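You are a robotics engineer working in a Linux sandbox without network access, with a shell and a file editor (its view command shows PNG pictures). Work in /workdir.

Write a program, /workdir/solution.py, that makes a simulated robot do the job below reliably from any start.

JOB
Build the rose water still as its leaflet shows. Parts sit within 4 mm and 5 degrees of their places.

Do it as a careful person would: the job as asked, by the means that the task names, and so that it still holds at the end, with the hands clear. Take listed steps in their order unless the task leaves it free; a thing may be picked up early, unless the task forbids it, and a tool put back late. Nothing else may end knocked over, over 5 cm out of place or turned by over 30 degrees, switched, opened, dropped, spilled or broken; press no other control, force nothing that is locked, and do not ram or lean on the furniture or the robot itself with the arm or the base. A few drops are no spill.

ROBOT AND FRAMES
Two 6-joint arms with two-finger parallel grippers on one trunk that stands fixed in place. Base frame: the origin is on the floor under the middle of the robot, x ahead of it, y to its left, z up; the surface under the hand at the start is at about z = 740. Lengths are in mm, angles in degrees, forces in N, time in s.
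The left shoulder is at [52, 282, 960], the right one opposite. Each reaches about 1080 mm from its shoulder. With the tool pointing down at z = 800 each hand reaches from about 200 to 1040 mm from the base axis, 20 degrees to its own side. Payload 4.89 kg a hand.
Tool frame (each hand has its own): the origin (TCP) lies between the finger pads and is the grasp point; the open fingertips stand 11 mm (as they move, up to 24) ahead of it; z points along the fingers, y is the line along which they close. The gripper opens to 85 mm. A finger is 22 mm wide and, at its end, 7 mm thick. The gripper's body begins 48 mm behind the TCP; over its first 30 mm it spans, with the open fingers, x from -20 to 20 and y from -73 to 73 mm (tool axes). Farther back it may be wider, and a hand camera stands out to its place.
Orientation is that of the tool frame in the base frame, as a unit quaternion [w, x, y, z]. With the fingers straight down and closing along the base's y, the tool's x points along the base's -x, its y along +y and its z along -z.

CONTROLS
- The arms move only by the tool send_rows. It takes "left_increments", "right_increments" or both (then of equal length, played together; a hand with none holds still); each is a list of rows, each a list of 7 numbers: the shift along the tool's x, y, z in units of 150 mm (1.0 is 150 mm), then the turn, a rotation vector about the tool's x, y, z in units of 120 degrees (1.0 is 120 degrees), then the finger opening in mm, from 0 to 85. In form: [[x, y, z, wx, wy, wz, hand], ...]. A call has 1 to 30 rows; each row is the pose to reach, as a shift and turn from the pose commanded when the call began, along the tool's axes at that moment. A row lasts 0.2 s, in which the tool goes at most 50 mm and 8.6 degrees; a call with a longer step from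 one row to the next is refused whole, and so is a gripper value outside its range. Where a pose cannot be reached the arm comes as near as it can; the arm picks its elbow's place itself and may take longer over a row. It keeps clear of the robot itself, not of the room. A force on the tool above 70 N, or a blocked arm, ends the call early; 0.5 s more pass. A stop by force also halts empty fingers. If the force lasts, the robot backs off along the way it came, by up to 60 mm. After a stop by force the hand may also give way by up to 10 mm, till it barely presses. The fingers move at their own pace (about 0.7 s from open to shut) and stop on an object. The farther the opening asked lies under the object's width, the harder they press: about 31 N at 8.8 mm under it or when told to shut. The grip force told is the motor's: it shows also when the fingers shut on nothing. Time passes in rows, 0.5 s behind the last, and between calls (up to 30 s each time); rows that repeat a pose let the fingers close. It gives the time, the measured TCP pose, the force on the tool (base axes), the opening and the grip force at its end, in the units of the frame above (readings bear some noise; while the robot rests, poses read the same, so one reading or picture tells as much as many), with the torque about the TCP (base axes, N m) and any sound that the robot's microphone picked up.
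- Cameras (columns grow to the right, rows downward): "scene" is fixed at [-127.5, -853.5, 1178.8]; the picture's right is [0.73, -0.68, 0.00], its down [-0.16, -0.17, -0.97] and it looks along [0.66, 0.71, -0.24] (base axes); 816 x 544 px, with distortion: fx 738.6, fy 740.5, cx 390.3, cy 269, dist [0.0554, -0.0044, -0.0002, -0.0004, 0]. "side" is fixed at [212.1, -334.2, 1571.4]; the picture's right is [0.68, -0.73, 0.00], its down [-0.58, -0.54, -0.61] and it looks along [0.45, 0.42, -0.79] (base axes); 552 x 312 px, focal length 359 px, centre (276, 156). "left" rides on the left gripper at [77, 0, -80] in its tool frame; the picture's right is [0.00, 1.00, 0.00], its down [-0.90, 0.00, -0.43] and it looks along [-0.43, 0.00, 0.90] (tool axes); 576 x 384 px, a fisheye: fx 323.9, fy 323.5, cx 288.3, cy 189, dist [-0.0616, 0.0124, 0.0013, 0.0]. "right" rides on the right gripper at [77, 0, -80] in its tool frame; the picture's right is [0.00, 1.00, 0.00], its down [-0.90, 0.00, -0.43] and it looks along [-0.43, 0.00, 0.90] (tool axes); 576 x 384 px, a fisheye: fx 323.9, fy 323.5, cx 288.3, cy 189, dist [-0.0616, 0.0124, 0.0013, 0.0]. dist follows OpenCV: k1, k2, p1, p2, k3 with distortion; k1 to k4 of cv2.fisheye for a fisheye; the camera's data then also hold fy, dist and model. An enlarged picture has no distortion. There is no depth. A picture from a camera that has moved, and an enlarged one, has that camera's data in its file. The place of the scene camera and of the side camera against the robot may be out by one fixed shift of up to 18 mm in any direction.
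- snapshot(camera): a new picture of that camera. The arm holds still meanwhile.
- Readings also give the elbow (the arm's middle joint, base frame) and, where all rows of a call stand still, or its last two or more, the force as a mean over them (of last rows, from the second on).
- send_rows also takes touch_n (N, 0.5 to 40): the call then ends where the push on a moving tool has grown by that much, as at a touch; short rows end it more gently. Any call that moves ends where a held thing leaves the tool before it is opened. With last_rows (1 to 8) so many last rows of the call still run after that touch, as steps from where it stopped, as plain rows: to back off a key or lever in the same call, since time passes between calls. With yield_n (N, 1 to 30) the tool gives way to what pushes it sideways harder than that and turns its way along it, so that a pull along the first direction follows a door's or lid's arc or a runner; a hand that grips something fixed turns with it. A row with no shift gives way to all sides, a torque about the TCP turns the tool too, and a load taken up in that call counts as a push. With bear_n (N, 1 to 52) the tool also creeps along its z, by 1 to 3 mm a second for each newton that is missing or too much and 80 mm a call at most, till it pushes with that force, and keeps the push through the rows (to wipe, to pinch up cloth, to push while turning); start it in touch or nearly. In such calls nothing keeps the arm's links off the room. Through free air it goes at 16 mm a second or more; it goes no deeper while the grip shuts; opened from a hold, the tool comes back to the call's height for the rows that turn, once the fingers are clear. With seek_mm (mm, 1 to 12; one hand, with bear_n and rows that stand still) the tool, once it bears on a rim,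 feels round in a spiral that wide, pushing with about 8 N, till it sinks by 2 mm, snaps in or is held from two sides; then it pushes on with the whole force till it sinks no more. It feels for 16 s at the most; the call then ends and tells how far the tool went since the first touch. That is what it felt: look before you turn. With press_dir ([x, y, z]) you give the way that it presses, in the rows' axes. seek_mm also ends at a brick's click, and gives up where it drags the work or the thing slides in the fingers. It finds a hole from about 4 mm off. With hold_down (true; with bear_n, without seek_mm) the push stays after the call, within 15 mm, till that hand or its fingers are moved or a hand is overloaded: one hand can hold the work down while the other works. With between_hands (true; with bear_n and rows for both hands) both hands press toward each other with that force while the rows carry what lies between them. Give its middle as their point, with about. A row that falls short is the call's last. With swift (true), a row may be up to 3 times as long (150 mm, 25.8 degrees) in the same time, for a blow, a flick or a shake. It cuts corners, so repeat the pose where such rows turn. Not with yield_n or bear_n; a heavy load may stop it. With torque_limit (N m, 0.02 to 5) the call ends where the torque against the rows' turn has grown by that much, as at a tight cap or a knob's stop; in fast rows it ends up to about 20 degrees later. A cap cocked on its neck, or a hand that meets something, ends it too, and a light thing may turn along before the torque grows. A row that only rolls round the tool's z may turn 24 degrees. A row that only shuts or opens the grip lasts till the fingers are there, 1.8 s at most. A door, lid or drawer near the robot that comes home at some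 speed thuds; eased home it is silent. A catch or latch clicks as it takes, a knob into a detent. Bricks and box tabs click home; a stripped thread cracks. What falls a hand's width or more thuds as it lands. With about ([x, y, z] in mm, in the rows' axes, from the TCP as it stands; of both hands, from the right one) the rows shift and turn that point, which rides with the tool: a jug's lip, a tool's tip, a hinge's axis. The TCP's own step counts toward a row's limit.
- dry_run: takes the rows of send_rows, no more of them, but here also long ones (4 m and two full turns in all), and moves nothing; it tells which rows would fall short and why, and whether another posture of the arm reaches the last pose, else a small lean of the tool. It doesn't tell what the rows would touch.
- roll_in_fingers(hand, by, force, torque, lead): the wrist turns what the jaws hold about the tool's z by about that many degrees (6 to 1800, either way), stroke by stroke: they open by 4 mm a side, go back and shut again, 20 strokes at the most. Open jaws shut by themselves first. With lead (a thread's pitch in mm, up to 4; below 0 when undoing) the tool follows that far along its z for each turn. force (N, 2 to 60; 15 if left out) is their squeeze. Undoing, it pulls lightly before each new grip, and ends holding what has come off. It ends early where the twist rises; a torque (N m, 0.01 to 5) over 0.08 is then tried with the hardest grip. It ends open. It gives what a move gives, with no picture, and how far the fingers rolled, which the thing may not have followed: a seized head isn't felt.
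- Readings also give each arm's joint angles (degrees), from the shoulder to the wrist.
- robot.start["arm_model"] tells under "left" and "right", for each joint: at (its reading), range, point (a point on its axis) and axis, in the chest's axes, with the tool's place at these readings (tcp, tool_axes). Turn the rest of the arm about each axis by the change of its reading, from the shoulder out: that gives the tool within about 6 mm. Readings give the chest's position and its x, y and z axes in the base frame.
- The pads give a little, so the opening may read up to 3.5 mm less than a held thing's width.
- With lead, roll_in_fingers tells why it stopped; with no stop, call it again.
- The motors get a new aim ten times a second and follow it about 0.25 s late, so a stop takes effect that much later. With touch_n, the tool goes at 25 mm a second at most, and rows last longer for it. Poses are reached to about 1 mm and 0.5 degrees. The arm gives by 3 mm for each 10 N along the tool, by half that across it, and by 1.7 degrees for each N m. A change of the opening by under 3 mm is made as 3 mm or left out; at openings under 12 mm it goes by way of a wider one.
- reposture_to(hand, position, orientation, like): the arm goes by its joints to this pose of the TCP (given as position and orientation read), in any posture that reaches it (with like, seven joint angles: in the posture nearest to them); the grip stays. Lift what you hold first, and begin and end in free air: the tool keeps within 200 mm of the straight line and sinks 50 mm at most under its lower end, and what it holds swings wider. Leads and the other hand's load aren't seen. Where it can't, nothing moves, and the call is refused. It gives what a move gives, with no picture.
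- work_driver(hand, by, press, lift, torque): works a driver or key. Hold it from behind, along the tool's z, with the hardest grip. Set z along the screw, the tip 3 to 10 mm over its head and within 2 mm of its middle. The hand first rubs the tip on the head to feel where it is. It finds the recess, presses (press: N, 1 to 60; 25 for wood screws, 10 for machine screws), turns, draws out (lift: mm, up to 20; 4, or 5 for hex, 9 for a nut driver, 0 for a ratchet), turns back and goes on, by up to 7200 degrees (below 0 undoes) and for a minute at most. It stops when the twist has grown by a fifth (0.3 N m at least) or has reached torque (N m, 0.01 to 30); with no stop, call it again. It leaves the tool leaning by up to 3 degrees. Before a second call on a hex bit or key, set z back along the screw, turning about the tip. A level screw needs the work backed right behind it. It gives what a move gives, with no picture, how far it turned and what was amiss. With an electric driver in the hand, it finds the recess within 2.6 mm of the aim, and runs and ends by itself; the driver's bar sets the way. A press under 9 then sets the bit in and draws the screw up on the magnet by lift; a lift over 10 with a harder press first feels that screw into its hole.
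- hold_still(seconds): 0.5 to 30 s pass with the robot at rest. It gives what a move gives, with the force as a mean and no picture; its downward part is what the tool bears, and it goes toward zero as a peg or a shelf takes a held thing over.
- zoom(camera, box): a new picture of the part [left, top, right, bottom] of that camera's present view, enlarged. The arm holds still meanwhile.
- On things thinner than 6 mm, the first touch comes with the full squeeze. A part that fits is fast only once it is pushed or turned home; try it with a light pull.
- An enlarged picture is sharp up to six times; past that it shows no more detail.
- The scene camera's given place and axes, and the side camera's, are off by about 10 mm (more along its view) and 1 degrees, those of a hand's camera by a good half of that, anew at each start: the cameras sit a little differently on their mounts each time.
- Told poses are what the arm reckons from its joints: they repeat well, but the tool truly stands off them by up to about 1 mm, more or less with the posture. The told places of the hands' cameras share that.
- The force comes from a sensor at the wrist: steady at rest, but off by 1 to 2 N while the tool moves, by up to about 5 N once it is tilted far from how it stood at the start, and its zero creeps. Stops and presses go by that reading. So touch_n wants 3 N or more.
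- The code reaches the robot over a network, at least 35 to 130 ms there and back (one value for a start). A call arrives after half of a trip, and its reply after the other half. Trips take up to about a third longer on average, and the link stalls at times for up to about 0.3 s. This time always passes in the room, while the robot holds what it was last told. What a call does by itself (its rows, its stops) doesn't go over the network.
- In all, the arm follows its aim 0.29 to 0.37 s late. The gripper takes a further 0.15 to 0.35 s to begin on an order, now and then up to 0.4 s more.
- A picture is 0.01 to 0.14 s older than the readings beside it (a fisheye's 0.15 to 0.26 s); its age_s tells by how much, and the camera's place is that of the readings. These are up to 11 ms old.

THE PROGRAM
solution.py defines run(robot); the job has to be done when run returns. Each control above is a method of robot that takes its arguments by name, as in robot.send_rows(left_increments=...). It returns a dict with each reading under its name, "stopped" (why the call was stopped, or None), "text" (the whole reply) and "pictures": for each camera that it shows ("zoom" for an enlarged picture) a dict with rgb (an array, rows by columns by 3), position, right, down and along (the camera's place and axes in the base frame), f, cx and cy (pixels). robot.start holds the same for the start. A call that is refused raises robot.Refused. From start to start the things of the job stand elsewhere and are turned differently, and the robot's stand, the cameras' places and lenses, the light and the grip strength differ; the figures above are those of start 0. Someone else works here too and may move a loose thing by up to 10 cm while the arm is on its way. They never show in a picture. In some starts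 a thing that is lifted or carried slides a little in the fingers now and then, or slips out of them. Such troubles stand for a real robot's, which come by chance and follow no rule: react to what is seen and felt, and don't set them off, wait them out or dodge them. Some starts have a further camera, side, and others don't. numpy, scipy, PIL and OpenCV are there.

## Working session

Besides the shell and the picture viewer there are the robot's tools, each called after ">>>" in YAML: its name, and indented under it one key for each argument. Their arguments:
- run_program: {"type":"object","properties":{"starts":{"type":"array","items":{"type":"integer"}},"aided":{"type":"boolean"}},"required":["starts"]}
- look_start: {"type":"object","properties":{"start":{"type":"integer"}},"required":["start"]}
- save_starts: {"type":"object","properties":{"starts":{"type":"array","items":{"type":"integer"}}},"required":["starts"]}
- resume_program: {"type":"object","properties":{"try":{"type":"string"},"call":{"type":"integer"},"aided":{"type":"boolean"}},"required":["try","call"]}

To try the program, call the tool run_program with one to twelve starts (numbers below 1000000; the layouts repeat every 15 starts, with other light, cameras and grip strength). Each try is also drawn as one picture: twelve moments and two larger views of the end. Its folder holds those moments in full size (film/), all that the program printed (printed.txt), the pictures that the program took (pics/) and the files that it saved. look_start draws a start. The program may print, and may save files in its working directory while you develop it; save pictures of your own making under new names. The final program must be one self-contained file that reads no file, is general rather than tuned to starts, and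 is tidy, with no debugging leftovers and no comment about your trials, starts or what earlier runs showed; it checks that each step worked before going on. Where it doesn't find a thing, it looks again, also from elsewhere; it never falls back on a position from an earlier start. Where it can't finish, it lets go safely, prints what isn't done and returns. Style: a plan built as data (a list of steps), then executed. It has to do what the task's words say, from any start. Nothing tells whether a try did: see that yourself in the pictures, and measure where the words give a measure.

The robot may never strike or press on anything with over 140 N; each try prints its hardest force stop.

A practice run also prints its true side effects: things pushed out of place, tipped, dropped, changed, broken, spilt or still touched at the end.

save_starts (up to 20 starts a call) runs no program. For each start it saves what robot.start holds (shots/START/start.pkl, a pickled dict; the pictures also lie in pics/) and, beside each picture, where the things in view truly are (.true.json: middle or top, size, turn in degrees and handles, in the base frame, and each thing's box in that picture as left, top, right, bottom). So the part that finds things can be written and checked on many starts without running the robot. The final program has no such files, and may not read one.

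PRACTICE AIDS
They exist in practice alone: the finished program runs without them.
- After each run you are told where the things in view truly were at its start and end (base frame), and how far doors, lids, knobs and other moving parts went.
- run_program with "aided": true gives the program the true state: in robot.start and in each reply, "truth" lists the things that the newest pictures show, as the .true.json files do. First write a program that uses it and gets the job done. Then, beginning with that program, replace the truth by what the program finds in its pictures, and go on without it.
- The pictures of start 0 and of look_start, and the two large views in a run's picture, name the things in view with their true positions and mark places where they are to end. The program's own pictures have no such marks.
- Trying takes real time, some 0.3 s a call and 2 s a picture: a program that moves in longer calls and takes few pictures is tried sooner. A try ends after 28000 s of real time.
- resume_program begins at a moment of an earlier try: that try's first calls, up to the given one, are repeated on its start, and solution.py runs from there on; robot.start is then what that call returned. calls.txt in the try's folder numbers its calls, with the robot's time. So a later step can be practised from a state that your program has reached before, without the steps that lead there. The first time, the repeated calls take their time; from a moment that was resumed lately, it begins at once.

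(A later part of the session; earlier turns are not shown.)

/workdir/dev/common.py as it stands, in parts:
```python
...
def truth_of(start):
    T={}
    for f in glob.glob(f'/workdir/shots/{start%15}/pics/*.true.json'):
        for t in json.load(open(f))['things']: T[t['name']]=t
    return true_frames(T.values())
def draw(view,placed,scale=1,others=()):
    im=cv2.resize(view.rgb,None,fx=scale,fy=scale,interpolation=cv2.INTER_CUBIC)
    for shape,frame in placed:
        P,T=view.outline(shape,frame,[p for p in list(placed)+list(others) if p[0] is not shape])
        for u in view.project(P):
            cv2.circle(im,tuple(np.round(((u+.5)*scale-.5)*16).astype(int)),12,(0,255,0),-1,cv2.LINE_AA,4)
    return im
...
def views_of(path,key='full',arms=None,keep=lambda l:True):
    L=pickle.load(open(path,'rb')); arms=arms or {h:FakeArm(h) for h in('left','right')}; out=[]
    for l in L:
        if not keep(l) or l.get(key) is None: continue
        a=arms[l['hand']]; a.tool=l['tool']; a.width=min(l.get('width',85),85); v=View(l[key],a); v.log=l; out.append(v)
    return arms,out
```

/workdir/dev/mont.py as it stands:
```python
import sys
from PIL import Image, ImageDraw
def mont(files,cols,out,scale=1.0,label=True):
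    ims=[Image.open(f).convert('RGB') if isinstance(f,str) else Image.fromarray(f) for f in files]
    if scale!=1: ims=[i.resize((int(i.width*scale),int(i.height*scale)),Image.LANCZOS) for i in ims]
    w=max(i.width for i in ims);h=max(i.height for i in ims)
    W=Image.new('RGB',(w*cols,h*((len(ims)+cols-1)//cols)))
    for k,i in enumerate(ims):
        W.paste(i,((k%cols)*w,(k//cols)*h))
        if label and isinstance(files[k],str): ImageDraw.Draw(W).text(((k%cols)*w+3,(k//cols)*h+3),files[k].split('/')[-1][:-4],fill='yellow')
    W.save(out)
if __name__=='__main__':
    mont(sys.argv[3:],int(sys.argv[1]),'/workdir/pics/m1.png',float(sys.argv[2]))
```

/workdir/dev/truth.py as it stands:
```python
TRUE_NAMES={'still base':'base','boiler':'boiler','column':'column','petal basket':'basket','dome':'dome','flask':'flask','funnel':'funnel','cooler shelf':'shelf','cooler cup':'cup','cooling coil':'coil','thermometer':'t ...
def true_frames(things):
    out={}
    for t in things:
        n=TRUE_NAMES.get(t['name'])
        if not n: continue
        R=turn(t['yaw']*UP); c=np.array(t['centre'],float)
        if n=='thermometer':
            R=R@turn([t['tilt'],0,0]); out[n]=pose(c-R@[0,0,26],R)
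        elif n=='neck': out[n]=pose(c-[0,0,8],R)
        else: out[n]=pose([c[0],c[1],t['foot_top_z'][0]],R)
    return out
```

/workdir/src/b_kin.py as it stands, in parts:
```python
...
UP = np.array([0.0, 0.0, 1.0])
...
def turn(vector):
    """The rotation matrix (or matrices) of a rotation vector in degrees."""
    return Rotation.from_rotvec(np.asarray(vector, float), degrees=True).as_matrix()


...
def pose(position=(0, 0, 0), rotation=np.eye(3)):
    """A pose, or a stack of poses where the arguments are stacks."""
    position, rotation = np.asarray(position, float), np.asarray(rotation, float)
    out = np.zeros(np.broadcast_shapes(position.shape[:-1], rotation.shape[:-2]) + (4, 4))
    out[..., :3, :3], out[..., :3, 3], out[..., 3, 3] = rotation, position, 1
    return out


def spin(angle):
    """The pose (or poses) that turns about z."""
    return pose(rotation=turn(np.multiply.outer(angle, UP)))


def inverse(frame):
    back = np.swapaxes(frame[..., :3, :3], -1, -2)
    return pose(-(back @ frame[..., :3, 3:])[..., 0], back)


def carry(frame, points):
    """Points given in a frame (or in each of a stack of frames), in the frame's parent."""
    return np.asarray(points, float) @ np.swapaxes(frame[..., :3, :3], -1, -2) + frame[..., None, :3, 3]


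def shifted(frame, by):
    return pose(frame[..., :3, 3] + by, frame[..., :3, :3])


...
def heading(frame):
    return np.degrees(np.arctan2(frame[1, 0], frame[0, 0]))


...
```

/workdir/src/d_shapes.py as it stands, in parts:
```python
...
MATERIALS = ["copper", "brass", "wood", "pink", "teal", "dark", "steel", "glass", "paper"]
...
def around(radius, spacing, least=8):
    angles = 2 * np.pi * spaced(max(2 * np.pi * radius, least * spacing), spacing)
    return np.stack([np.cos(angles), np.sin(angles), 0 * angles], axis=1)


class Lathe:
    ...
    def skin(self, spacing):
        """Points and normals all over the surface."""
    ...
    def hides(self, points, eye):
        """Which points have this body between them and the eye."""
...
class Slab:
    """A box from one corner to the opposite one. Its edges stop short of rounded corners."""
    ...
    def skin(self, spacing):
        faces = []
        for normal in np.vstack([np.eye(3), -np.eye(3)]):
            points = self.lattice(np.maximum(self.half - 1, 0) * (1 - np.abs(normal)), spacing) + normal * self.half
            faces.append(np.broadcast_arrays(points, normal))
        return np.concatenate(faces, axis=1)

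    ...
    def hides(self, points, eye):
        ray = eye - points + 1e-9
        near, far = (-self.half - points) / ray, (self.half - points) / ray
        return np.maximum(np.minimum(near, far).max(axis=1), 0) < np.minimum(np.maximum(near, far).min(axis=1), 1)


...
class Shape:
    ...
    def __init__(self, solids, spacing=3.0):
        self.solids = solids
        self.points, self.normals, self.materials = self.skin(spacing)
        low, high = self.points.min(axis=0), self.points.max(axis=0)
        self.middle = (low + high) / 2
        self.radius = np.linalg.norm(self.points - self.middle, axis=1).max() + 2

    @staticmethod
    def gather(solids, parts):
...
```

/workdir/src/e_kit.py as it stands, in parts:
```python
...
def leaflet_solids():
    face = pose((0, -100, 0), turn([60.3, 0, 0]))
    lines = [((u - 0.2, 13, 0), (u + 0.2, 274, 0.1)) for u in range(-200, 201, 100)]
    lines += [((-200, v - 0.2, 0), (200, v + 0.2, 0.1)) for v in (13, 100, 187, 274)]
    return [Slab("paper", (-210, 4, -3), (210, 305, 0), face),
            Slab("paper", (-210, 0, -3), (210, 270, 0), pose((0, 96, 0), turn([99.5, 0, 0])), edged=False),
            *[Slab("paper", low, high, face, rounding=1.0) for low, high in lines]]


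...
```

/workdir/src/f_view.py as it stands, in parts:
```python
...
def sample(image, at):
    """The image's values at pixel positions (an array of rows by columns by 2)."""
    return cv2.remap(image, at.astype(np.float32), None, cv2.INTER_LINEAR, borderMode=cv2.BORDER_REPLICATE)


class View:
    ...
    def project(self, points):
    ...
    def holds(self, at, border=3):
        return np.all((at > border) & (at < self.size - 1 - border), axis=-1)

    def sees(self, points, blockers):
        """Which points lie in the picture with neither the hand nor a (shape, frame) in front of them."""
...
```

View /workdir/pics/m1.png

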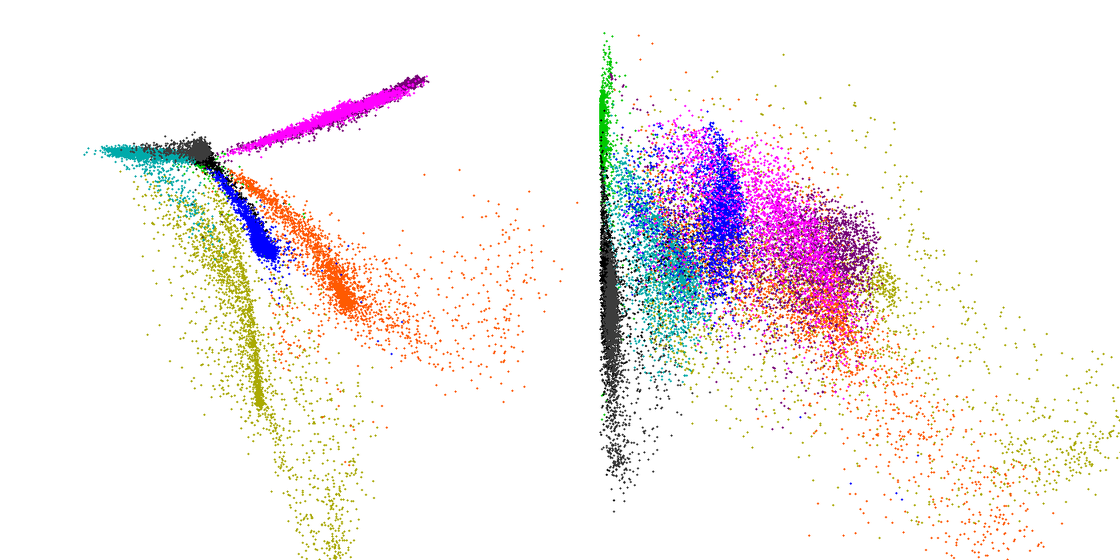

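```bash
cd /workdir && cat > src/g_find.py <<'E'


# ---------------------------------------------------------------------------------------------------- finding things

TABLE = 740.0
AREA = (300.0, -650.0), (1250.0, 750.0)
PITCH = 5.0

# Hue, its tolerance and the least saturation of the coloured materials, against the table's grey.
HUES = {"copper": (324, 14, 0.3), "brass": (283, 16, 0.3), "wood": (306, 8, 0.22), "pink": (18, 18, 0.25),
        "teal": (178, 45, 0.1)}


def ramp(value, low, high):
    return np.clip((value - low) / (high - low), 0, 1)


def looks_like(view):
    """For each pixel of a wide view and each material: how well the pixel suits it, from 0 to 1."""
    light = np.log(view.light + 8)
    spots = np.stack(np.meshgrid(*np.linspace(*AREA, 50).T, TABLE), axis=-1).reshape(-1, 3)
    spots = spots[view.sees(spots, [])]
    light -= np.median(sample(light, view.project(spots)[None])[0] if len(spots) > 20 else light.reshape(-1, 3), axis=0)
    red, blue, bright = light[..., 0] - light[..., 1], light[..., 2] - light[..., 1], light.mean(axis=2)
    hue, saturation = np.degrees(np.arctan2(blue, red)), np.hypot(red, blue)
    suits = {name: ramp(np.abs((hue - middle + 180) % 360 - 180), 1.5 * width, 0.7 * width) *
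             ramp(saturation, 0.5 * least, 1.2 * least) for name, (middle, width, least) in HUES.items()}
    grey, edgy = ramp(saturation, 0.35, 0.18), ramp(view.steepness - 2.5 * view.grain, 0.005, 0.04)
    suits["wood"] *= ramp(saturation, 0.8, 0.6)
    suits["dark"] = grey * ramp(bright, -0.4, -0.75)
    plain = cv2.erode(grey * ramp(bright, -0.9, -0.6), np.ones((3, 3)))
    suits["steel"] = suits["glass"] = ramp(cv2.GaussianBlur(edgy * plain, (0, 0), 2.5), 0.03, 0.35)
    suits["paper"] = ramp(cv2.GaussianBlur(edgy * ramp(bright, -0.5, -0.1), (0, 0), 8), 0.05, 0.25)
    return np.dstack([suits[name] for name in MATERIALS]).astype(np.float32)


def uncovered(view, placed):
    """A mask of the pixels that show neither the hand nor one of the (shape, frame) things."""
    mask = np.ones(view.size[::-1], np.float32)
    for shape, frame in [(view.fingers, view.tool), *placed]:
        for hull in shape.hulls:
            at = view.project(carry(frame, hull))
            if view.holds(at).any():
                cv2.fillConvexPoly(mask, cv2.convexHull(at[at[:, 0] > -1000].astype(np.int32)), 0)
    return cv2.erode(mask, np.ones((7, 7)), borderValue=0)


class Evidence:
    """What several wide views agree on: for level planes over the table, how well each spot suits each material."""

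    def __init__(self, views, placed, table, area=AREA):
        self.views, self.placed, self.table = views, placed, table
        self.masks = [uncovered(view, placed) for view in views]
        self.suits = [looks_like(view) for view in views]
        self.spots = np.stack(np.meshgrid(*[np.arange(low, high, PITCH) for low, high in zip(*area)]), axis=-1)
        self.planes = {}

    def plane(self, height):
        """The summed suitability of each material and the number of views that see each spot."""
        if height not in self.planes:
            points = np.insert(self.spots, 2, self.table + height, axis=2).astype(np.float32)
            total, count = 0, 0
            for view, mask, suits in zip(self.views, self.masks, self.suits):
                at = view.project(points)
                seen = sample(mask, at)
                total, count = total + sample(suits, at) * seen[..., None], count + seen
            self.planes[height] = np.moveaxis(total, 2, 0).astype(np.float32), count
        return self.planes[height]

    def response(self, points, materials, layer):
        """For each spot: the mean suitability at the points when they are moved there."""
        total, (rows, columns) = 0, self.spots.shape[:2]
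        for (x, y, z), material in zip(points, materials):
            suits, count = self.plane(max(round(z / layer), 1) * layer)
            move = np.array([[1, 0, -round(x / PITCH)], [0, 1, -round(y / PITCH)]], np.float32)
            total = total + cv2.warpAffine(suits[material] / (count + 0.7), move, (columns, rows), flags=cv2.INTER_NEAREST)
        return total / len(points)

    def guesses(self, shape, rest, yaws, count):
        """The frames in which a shape, resting in the given way, suits the evidence best."""
        points, normals = carry(rest, shape.points), shape.normals @ rest[:3, :3].T
        shown = np.flatnonzero((normals[:, 2] > -0.1) & ~shape.hides(shape.points + 0.5 * shape.normals,
                                                                      carry(inverse(rest), [1e4 * UP])[0]))
        shown = np.random.default_rng(0).permutation(shown)[:36]
        middle = points[shown].mean(axis=0)
        ways = around(1, 1, 14)
        rim = points[np.argmax(points @ ways.T, axis=0)] * [1, 1, 0] + 12 * ways + middle[2] * UP
        main, layer = np.bincount(shape.materials[shown]).argmax(), 8 if shape.radius < 200 else 32
        scores = np.array([self.response(carry(spin(yaw), points[shown] - middle * [1, 1, 0]), shape.materials[shown], layer) -
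                           0.6 * self.response(carry(spin(yaw), rim - middle * [1, 1, 0]), [main] * len(rim), layer)
                           for yaw in yaws])
        peaks = np.argwhere((scores > 0.1) & (scores == ndimage.maximum_filter(scores, (3, 7, 7), mode="wrap")))
        peaks = peaks[np.argsort(-scores[tuple(peaks.T)])[:count]]
        return [pose([*self.spots[row, column], self.table]) @ spin(yaws[k]) @ pose(-middle * [1, 1, 0]) @ rest
                for k, row, column in peaks]

    def agreement(self, shape, frame):
        """How well the colours suit a shape where the views show it."""
        pick = np.linspace(0, len(shape.points) - 1, 120).astype(int)
        points, values = carry(frame, shape.points[pick] + 0.5 * shape.normals[pick]), []
        for view, suits in self.nearest(frame, 4):
            seen = view.sees(points, [(shape, frame), *self.placed])
            if seen.any():
                values.extend(sample(suits, view.project(points[seen])[None])[0][np.arange(seen.sum()), shape.materials[pick][seen]])
        return np.mean(values) if values else 0.0

    def nearest(self, frame, count):
        """The nearest views that have the frame's origin in the picture, each with its materials."""
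        showing = [pair for pair in zip(self.views, self.suits) if pair[0].sees(frame[None, :3, 3], [])[0]]
        return sorted(showing, key=lambda pair: np.linalg.norm(pair[0].eye - frame[:3, 3]))[:count]
E
python3 - <<'E'
s=open('/workdir/src/d_shapes.py').read()
s=s.replace('''        self.radius = np.linalg.norm(self.points - self.middle, axis=1).max() + 2
''','''        self.radius = np.linalg.norm(self.points - self.middle, axis=1).max() + 2
        self.hulls = [carry(solid.frame, solid.skin(12.0)[0]) for solid in solids]
''')
open('/workdir/src/d_shapes.py','w').write(s)
E
cat > dev/t7.py <<'E'
exec(open('dev/common.py').read())
C=pickle.load(open('dev/cal.pkl','rb'))
def rest_of(n,tilt=0,lift=0):
    R=pose(rotation=turn([tilt,0,0])); return shifted(R,(lift-carry(R,SHAPES[n].points)[:,2].min())*UP)
R={n:(rest_of(n),[0]) for n in('boiler','column','dome','basket','flask','funnel','cup')}
R.update({'base':(np.eye(4),np.arange(0,360,10)),'coil':(rest_of('coil',0,22),[0]),'neck':(pose((0,0,50)),np.arange(0,360,10)),'shelf':(pose((0,0,12)),np.arange(0,180,10)),
 'thermometer':(rest_of('thermometer',71),np.arange(0,360,20)),'neck block':(np.eye(4),np.arange(0,360,10)),'coil block':(np.eye(4),np.arange(0,180,10)),'leaflet':(np.eye(4),np.arange(-130,-49,5))})
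for s in map(int,sys.argv[1:]):
    arms,V=views_of(f'runs/009_start{s}/log.pkl',keep=lambda l:not l.get('pads'))
    for h in arms: arms[h].mount=C[s][0][h]
    T=C[s][1]; t0=time.time()
    ev=Evidence(V,[],740.)
    for n,(rest,yaws) in R.items():
        t0=time.time(); S=SHAPES[n]; G=ev.guesses(S,rest,yaws,6); t1=time.time(); res=[]
        for g in G:
            vs=[v for v,_ in ev.nearest(g,4)]
            if not vs: continue
            big=S.radius>200
            f=fit(S,g,vs,[],(12 if big else 4,12 if big else 4,0,0,0,0 if len(yaws)==1 else 0.45*(yaws[1]-yaws[0])))
            a=ev.agreement(S,f.frame)
            e=lambda F:np.linalg.norm(carry(F,[S.middle])-carry(T[n],[S.middle])) if n in T else -1
            res.append('%3.0f>%3.0f %s s%.2f a%.2f'%(e(g),e(f.frame),'' if len(yaws)==1 else '%4.0f'%((heading(f.frame)-heading(T[n])+180)%360-180 if n in T else heading(f.frame)),f.support,a))
        print(s,'%-11s'%n,'%.1f %.1f'%(t1-t0,time.time()-t1),' |'.join(res))
E
python3 dev/t7.py 15 21
```

```text
15 boiler      0.9 0.4   2>  2  s0.49 a0.79 |944>940  s0.14 a0.78 |956>960  s0.12 a0.87 |945>949  s0.08 a0.95 |946>952  s0.09 a0.96 |931>932  s0.13 a0.57
15 column      0.0 0.4 108>104  s0.23 a0.70 |  4>  2  s0.44 a0.82 |167>171  s0.10 a0.76 |1037>1042  s0.15 a0.89 |135>146  s0.28 a0.97 |1027>1022  s0.10 a0.89
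15 dome        0.0 0.3 101>104  s0.28 a0.67 |  4>  2  s0.55 a0.71 |120>118  s0.16 a0.88 |930>928  s0.09 a0.94 |934>930  s0.18 a0.89 |931>930  s0.06 a0.97
15 basket      0.0 0.4   4>  2  s0.40 a0.86 |407>411  s0.16 a0.39 |582>580  s0.13 a0.62 |668>672  s0.12 a0.65 |337>338  s0.16 a0.62 |371>374  s0.09 a0.49
15 flask       0.0 0.3   5>  3  s0.25 a0.99 |351>345  s0.12 a0.88 |763>766  s0.06 a0.77 |320>329  s0.12 a0.94 |606>603  s0.14 a0.91 |321>319  s0.11 a0.86
15 funnel      0.0 0.1 402>410  s0.22 a0.79 |  3>  2  s0.35 a0.93
15 cup         0.0 0.3   3>  2  s0.51 a0.84 |206>203  s0.12 a0.28 |259>251  s0.06 a0.14 |163>168  s0.06 a0.10 |742>743  s0.05 a0.15 |742>736  s0.04 a0.12
15 base        0.6 1.2   3>  2    0 s0.47 a0.81 | 44> 43  -40 s0.23 a0.55 | 42> 41  -19 s0.06 a0.39 |123>123  130 s0.12 a0.23 |128>133  126 s0.04 a0.19 |129>136 -180 s0.23 a0.33
15 coil        0.3 0.3   3>  2  s0.46 a0.88 |614>613  s0.07 a0.98 |565>565  s0.08 a0.91 |560>557  s0.04 a0.96 |584>584  s0.04 a0.97 |567>566  s0.08 a0.96
15 neck        0.4 0.6   9>  4 -179 s0.27 a0.65 |  6>  2   -0 s0.45 a0.76 |984>982   14 s0.05 a0.73 |991>988   10 s0.05 a0.66 |962>962 -149 s0.05 a0.64 |983>985  154 s0.07 a0.77
15 shelf       0.2 0.5 320>321 -110 s0.10 a0.87 |322>325 -155 s0.10 a0.86 |323>327  163 s0.09 a0.87 |319>328  114 s0.11 a0.89 |  4>  2  180 s0.59 a0.75 | 29> 37  -98 s0.11 a0.37
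15 thermometer 0.2 0.4   5>  2   -1 s0.37 a1.00 | 22> 26  -94 s0.13 a0.95 | 22> 19  162 s0.09 a0.78 |252>248  169 s0.14 a0.90 |132>132  163 s0.07 a0.86 |831>829 -134 s0.16 a0.90
15 neck block  0.4 0.5   3>  2 -180 s0.40 a0.76 | 32> 32 -180 s0.24 a0.60 | 10>  2    0 s0.43 a0.72 | 71> 72 -180 s0.17 a0.44 |526>525 -169 s0.16 a0.45 |511>507   46 s0.05 a0.27
15 coil block  0.2 0.3   6>  2  180 s0.56 a0.83 |473>476  170 s0.41 a0.86 | 17> 14  122 s0.11 a0.48 |862>859  169 s0.16 a0.58 |897>901  168 s0.18 a0.78 |873>873  104 s0.11 a0.42
15 leaflet     0.7 0.8  -1> -1  -91 s0.13 a0.82 | -1> -1  -53 s0.07 a0.85 | -1> -1  -49 s0.07 a0.92 | -1> -1  -60 s0.07 a0.95 | -1> -1 -104 s0.15 a0.92 | -1> -1 -111 s0.09 a0.84
21 boiler      0.8 0.4   6>  1  s0.47 a0.73 |304>303  s0.06 a0.28 |359>353  s0.04 a0.34 |348>344  s0.13 a0.36 |511>513  s0.09 a0.35 |331>333  s0.10 a0.35
21 column      0.0 0.4 209>199  s0.23 a0.68 |345>337  s0.12 a0.81 | 10>  1  s0.35 a0.69 |295>288  s0.12 a0.57 |239>242  s0.11 a0.49 |193>191  s0.09 a0.50
21 dome        0.0 0.4   2>  1  s0.53 a0.71 |205>206  s0.16 a0.69 |316>313  s0.14 a0.92 |183>177  s0.13 a0.58 |413>412  s0.13 a0.54 |340>342  s0.10 a0.54
21 basket      0.0 0.3   2>  3  s0.39 a0.91 |443>434  s0.16 a0.39 |607>603  s0.20 a0.74 |429>430  s0.08 a0.60 |546>548  s0.12 a0.57 |323>325  s0.13 a0.65
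21 flask       0.0 0.3   3>  1  s0.36 a1.00 |729>728  s0.11 a0.83 |927>923  s0.13 a0.89 |915>915  s0.09 a0.83 |791>790  s0.09 a0.85 |1097>1092  s0.08 a0.81
21 funnel      0.0 0.2   1>  1  s0.37 a0.92 |443>439  s0.24 a0.79 |832>825  s0.11 a0.11 |835>830  s0.08 a0.12 |845>839  s0.15 a0.08
21 cup         0.0 0.3   1>  1  s0.46 a0.77 |303>311  s0.10 a0.27 |739>731  s0.08 a0.19 |755>759  s0.08 a0.24 |306>313  s0.10 a0.09 |608>611  s0.03 a0.09
21 base        0.6 1.1   3>  1   -0 s0.56 a0.77 | 44> 48  -46 s0.23 a0.53 | 53> 51  -37 s0.07 a0.34 | 57> 55    9 s0.05 a0.33 | 74> 81  -16 s0.05 a0.21 | 61> 66   59 s0.13 a0.30
21 coil        0.3 0.3   3>  1  s0.46 a0.91 |539>539  s0.07 a0.58 |519>519  s0.10 a0.69 |499>495  s0.05 a0.73 |485>482  s0.09 a0.68 |481>474  s0.08 a0.75
21 neck        0.3 0.6   6>  1    0 s0.44 a0.74 |  9>  4 -178 s0.26 a0.66 |968>959  102 s0.16 a0.67 |965>958  -77 s0.17 a0.62 |983>984  106 s0.16 a0.77 |982>976  -75 s0.16 a0.64
21 shelf       0.1 0.5 195>195  121 s0.07 a0.88 |194>190 -120 s0.08 a0.86 |199>208  151 s0.09 a0.87 |  3>  1  180 s0.69 a0.67 | 34> 36 -129 s0.06 a0.33 | 25> 34   92 s0.08 a0.34
21 thermometer 0.2 0.4 379>379 -111 s0.16 a0.96 |  9> 14  -73 s0.14 a0.96 |375>370  -69 s0.13 a0.96 |  3>  1   -0 s0.37 a1.00 |383>384   97 s0.14 a0.96 | 18> 18 -164 s0.09 a0.67
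21 neck block  0.4 0.4   4>  1 -180 s0.51 a0.69 | 29> 30 -180 s0.32 a0.57 |  3>  1    0 s0.54 a0.69 |352>351 -172 s0.11 a0.47 | 26> 26   17 s0.10 a0.33 |364>363  -13 s0.08 a0.44
21 coil block  0.2 0.4 828>834 -170 s0.32 a0.81 |  2>  1  180 s0.53 a0.64 |434>430  178 s0.51 a0.83 |525>517  163 s0.18 a0.65 | 14>  9  142 s0.07 a0.40 |824>822 -151 s0.13 a0.52
21 leaflet     0.7 0.8  -1> -1 -132 s0.06 a0.88 | -1> -1  -88 s0.14 a0.98 | -1> -1  -56 s0.07 a0.92 | -1> -1 -110 s0.08 a0.78 | -1> -1 -111 s0.09 a0.89 | -1> -1  -67 s0.10 a0.96
```

```bash
cd /workdir && cat > dev/t8.py <<'E'
exec(open('dev/common.py').read())
C=pickle.load(open('dev/cal.pkl','rb')); s=16
arms,V=views_of(f'runs/009_start{s}/log.pkl',keep=lambda l:not l.get('pads'))
for h in arms: arms[h].mount=C[s][0][h]
S=SHAPES['leaflet']; F=truth_of(s)['leaflet']
f=fit(S,F,V,[],(2,2,0,0,0,1)); print(f.support,f.frame[:3,3]-F[:3,3],heading(f.frame))
ev=Evidence(V,[],740.)
ims=[draw(V[i],[(S,F)],1.2) for i in(10,12,9)]+[cv2.resize((ev.suits[12][...,[8,8,6]]*255).astype(np.uint8),None,fx=1.2,fy=1.2)]
mont(ims,2,'pics/m1.png')
E
rm -f pics/m1.png; python3 dev/t8.py
```

```text
0.3634990664642707 [ 3.34 -1.03  0.  ] -93.37780317748498
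```

View /workdir/pics/m1.png

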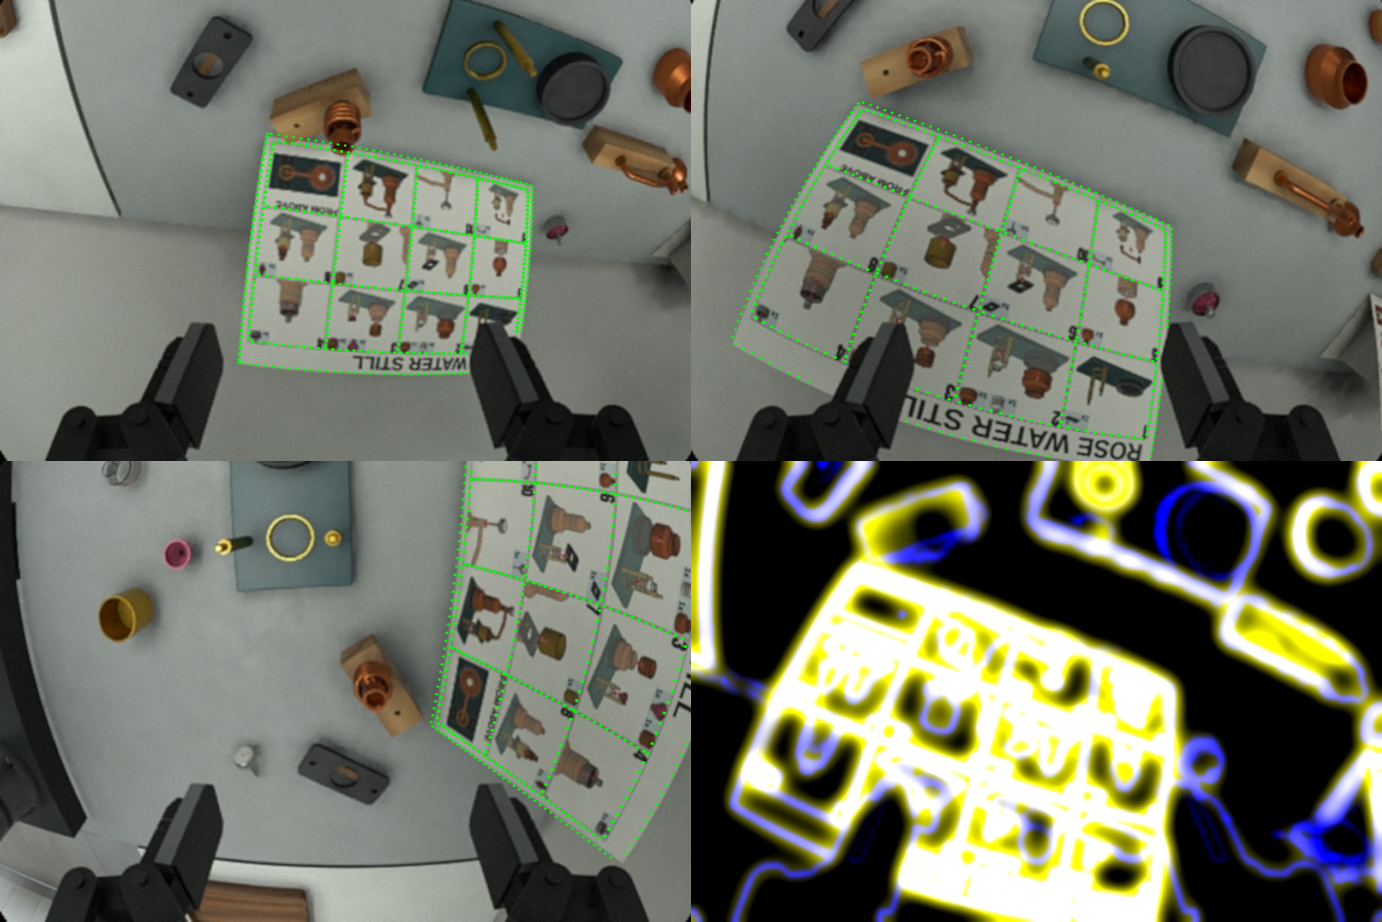

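```bash
cd /workdir && python3 - <<'E'
s=open('/workdir/src/g_find.py').read()
a=s.index('    def guesses('); b=s.index('    def agreement(')
s=s[:a]+'''    def guesses(self, shape, rest, yaws, count):
        """The frames in which a shape, resting in the given way, suits the evidence best."""
        random, coarse = np.random.default_rng(0), 2 if shape.radius > 200 else 1
        covered = shape.hides(shape.points + 0.5 * shape.normals, carry(inverse(rest), [1e4 * UP])[0])
        tops = random.permutation(np.flatnonzero((shape.normals @ rest[2, :3] > 0.3) & ~covered))
        middle = carry(rest, shape.points[tops]).mean(axis=0) * [1, 1, 0]
        on = carry(rest, shape.points[tops]) - middle
        off = random.choice(on, 2000) + 13 * coarse * random.choice(around(1, 1, 32), 2000)
        off = off[cKDTree(on[:, :2]).query(off[:, :2])[0] > 9 * coarse][:20 * coarse]
        main = [np.bincount(shape.materials[tops]).argmax()] * len(off)
        scores = np.array([self.response(carry(spin(yaw), on[:30 * coarse]), shape.materials[tops], 8 * coarse) -
                           0.7 * self.response(carry(spin(yaw), off), main, 8 * coarse) for yaw in yaws])
        peaks = np.argwhere((scores > 0.1) & (scores == ndimage.maximum_filter(scores, (3, 5, 5), mode="wrap")))
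        frames = []
        for k, row, column in peaks[np.argsort(-scores[tuple(peaks.T)])][:200]:
            frame = pose([*self.spots[row, column], self.table]) @ spin(yaws[k]) @ pose(-middle) @ rest
            alike = sum(np.linalg.norm(np.diff(carry(np.array([frame, other]), [shape.middle]), axis=0)) < 40 for other in frames)
            if len(frames) < count and alike < 4:
                frames.append(frame)
        return frames

'''+s[b:]
s=s.replace('''cv2.GaussianBlur(edgy * ramp(bright, -0.5, -0.1), (0, 0), 8), 0.05, 0.25)''','''cv2.GaussianBlur(edgy * ramp(bright, -0.5, -0.1), (0, 0), 6), 0.05, 0.25)''')
open('/workdir/src/g_find.py','w').write(s)
s=open('/workdir/src/e_kit.py').read()
s=s.replace('''face = pose((0, -100, 0)''','''face = pose((0, -97, 0)''')
s=s.replace('''((u - 0.2, 13, 0), (u + 0.2, 274, 0.1))''','''((u - 1.2, 13, 0), (u + 1.2, 274, 0.1))''').replace('''((-200, v - 0.2, 0), (200, v + 0.2, 0.1))''','''((-200, v - 1.2, 0), (200, v + 1.2, 0.1))''').replace("face, rounding=1.0)","face, rounding=2.0)")
s=s.replace('''            *[Slab("paper", low''','''            Slab("paper", (107, 29, 0), (195, 76, 0.1), face, rounding=2.0),
            *[Slab("paper", low''')
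open('/workdir/src/e_kit.py','w').write(s)
E
sed -i "s/    for n,(rest,yaws) in R.items():/    for n,(rest,yaws) in R.items():\n        if os.environ.get('ONLY') and n not in os.environ['ONLY'].split(','): continue/; s/T=C\[s\]\[1\]; t0/T={**truth_of(s),**C[s][1]}; t0/; s/res.append('%3.0f>%3.0f/if big: print('    ',g[:2,3],round(heading(g)),f.frame[:2,3],round(heading(f.frame),1),round(f.support,2))\n            res.append('%3.0f>%3.0f/" dev/t7.py; ONLY=leaflet python3 dev/t7.py 15 16 21 22 24 25 | grep -v leaflet
```

```text
     [976.98 115.84] -70 [985.7  114.16] -68.9 0.07
     [974.67 150.66] -115 [989.69 143.27] -113.8 0.07
     [1019.21  111.08] -85 [1044.89  122.71] -91.7 0.41
     [1014.66   94.38] -90 [1044.87  122.68] -91.7 0.41
     [959.67 110.66] -115 [979.   117.73] -114.7 0.07
     [974.66  39.38] -90 [966.03  46.99] -92.4 0.07
     [ 884.66 -110.62] -90 [ 901.87 -111.19] -93.8 0.39
     [870.12 -89.1 ] -100 [ 901.93 -111.2 ] -93.8 0.39
     [884.97 -37.35] -95 [908.65 -11.32] -93.5 0.28
     [ 870.12 -134.1 ] -100 [ 901.95 -111.19] -93.8 0.39
     [879.97 -62.35] -95 [905.77 -54.98] -93.8 0.19
     [829.22 -61.04] -120 [843.89 -44.73] -120.4 0.04
     [1029.21  -28.92] -85 [1053.25  -16.6 ] -87.2 0.38
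     [990.12 -14.1 ] -100 [1020.65  -21.28] -98.3 0.12
     [985.12 -69.1 ] -100 [1000.85  -87.79] -101.3 0.05
     [1000.12   15.9 ] -100 [1010.79   -3.21] -102.8 0.08
     [997.86 -20.68] -75 [1015.04  -12.19] -75.4 0.11
     [1024.66   49.38] -90 [1050.96   39.4 ] -87.1 0.19
     [1062.86   99.32] -75 [1057.21  118.26] -72.7 0.07
     [1045.97  122.28] -65 [1041.68  132.61] -63.9 0.08
     [1114.66  119.38] -90 [1145.27  133.72] -92.5 0.39
     [1050.12   50.9 ] -100 [1046.62   36.72] -99.4 0.07
     [1049.97   32.65] -95 [1052.23   12.74] -95.3 0.1
     [1054.97  107.65] -95 [1060.74  103.79] -95.1 0.1
     [1004.66   34.38] -90 [1026.95   45.66] -90.5 0.42
     [1004.66    9.38] -90 [1026.97   45.66] -90.6 0.42
     [939.67  65.66] -115 [948.73  67.91] -117.7 0.06
     [924.22  43.96] -120 [931.73  55.46] -117.3 0.06
     [959.22 103.96] -120 [959.22 110.1 ] -123.4 0.05
     [1004.66   94.38] -90 [1027.41   83.66] -90.6 0.21
     [1087.86   39.32] -75 [1095.87   67.43] -74.5 0.09
     [1080.97   52.28] -65 [1086.84   69.29] -64.4 0.09
     [1059.66  -30.62] -90 [1049.02  -22.32] -90.6 0.07
     [1087.25   35.99] -50 [1095.71   61.38] -50.8 0.07
     [1064.66  -75.62] -90 [1062.32  -82.76] -87.6 0.06
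     [1064.66  -50.62] -90 [1048.76  -50.54] -85.7 0.08
```

```bash
cd /workdir && python3 - <<'E'
s=open('/workdir/src/g_find.py').read()
s=s.replace('''    suits["paper"] = ramp(cv2.GaussianBlur(edgy * ramp(bright, -0.5, -0.1), (0, 0), 6), 0.05, 0.25)''','''    suits["paper"] = np.clip((cv2.GaussianBlur(bright, (0, 0), 3) - cv2.GaussianBlur(bright, (0, 0), 10)) / 0.08, -1, 1)''')
s=s.replace("np.moveaxis(total, 2, 0).astype","np.abs(np.moveaxis(total, 2, 0)).astype").replace("return np.mean(values) if","return np.mean(np.abs(values)) if")
s=s.replace("on[:30 * coarse]), shape.materials[tops], 8 * coarse)","on[:30 * coarse ** 2]), shape.materials[tops], 8 * coarse)")
open('/workdir/src/g_find.py','w').write(s)
E
ONLY=leaflet python3 dev/t7.py 15 16 21 22 24 25 | cut -c1-100
```

```text
     [1029.66   94.38] -90 [1044.9   122.69] -91.7 0.41
     [1034.66  139.38] -90 [1045.1   123.01] -91.7 0.42
     [1029.66   29.38] -90 [1042.45   20.62] -91.5 0.26
     [1034.66   59.38] -90 [1043.62   61.22] -91.8 0.2
     [1044.66  -25.62] -90 [1041.4   -21.64] -91.6 0.16
     [1049.66   34.38] -90 [1042.49   20.86] -91.6 0.26
15 leaflet     2.2 0.9  -1> -1  -92 s0.41 a0.77 | -1> -1  -92 s0.42 a0.77 | -1> -1  -92 s0.26 a0.72 
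     [ 894.66 -125.62] -90 [ 901.87 -111.19] -93.8 0.39
     [ 894.66 -150.62] -90 [ 899.5  -153.33] -93.7 0.18
     [899.66 -90.62] -90 [ 901.88 -111.19] -93.8 0.39
     [ 894.66 -175.62] -90 [ 896.34 -211.72] -93.5 0.24
     [ 894.66 -190.62] -90 [ 896.4  -211.65] -93.5 0.24
     [894.66 -60.62] -90 [904.48 -73.95] -93.9 0.2
16 leaflet     2.3 1.1  17>  1    0 s0.39 a0.71 | 40> 42    0 s0.18 a0.75 | 21>  1    0 s0.39 a0.71 
     [1044.21  -43.92] -85 [1053.25  -16.61] -87.2 0.38
     [1049.21  -18.92] -85 [1053.26  -16.59] -87.2 0.38
     [1049.21    6.08] -85 [1053.25  -16.56] -87.2 0.38
     [1054.21  -78.92] -85 [1057.    -78.35] -87.2 0.2
     [1049.21 -113.92] -85 [1059.47 -117.13] -86.8 0.25
     [1054.21 -133.92] -85 [1059.5  -119.29] -86.6 0.25
21 leaflet     2.4 0.8  -1> -1  -87 s0.38 a0.74 | -1> -1  -87 s0.38 a0.74 | -1> -1  -87 s0.38 a0.74 
     [1144.97  122.65] -95 [1145.3   133.67] -92.5 0.39
     [1139.66   99.38] -90 [1145.28  133.68] -92.5 0.39
     [1144.97  137.65] -95 [1145.42  134.  ] -92.5 0.41
     [1134.97   12.65] -95 [1142.63   30.66] -91.8 0.25
     [1139.66   44.38] -90 [1142.7    30.75] -91.7 0.25
     [1129.97  -37.35] -95 [1139.65  -69.1 ] -91.8 0.18
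22 leaflet     2.3 0.8  -1> -1  -92 s0.39 a0.82 | -1> -1  -92 s0.39 a0.82 | -1> -1  -93 s0.41 a0.82 
     [1019.66   19.38] -90 [1026.96   45.65] -90.5 0.42
     [1019.66   39.38] -90 [1026.95   45.65] -90.5 0.42
     [1019.66   64.38] -90 [1026.84   45.63] -90.5 0.41
     [1019.66   94.38] -90 [1027.42   83.64] -90.6 0.21
     [1019.66  -65.62] -90 [1027.61  -56.34] -90.2 0.26
     [1019.66  -15.62] -90 [1026.97  -15.86] -90.5 0.2
24 leaflet     2.3 0.8  -1> -1  -91 s0.42 a0.75 | -1> -1  -91 s0.42 a0.75 | -1> -1  -90 s0.41 a0.75 
     [1144.66   59.38] -90 [1154.84   67.96] -87.3 0.39
     [1159.66   79.38] -90 [1154.84   67.98] -87.3 0.39
     [1149.97  -27.35] -95 [1151.92  -35.81] -90.0 0.2
     [1149.97  -77.35] -95 [1149.94  -36.98] -94.2 0.17
     [1153.6   -27.27] -80 [1161.85  -33.85] -86.4 0.27
     [1154.66 -105.62] -90 [1167.03 -130.25] -87.1 0.19
25 leaflet     2.3 0.7  -1> -1  -87 s0.39 a0.78 | -1> -1  -87 s0.39 a0.78 | -1> -1  -90 s0.20 a0.72 
```

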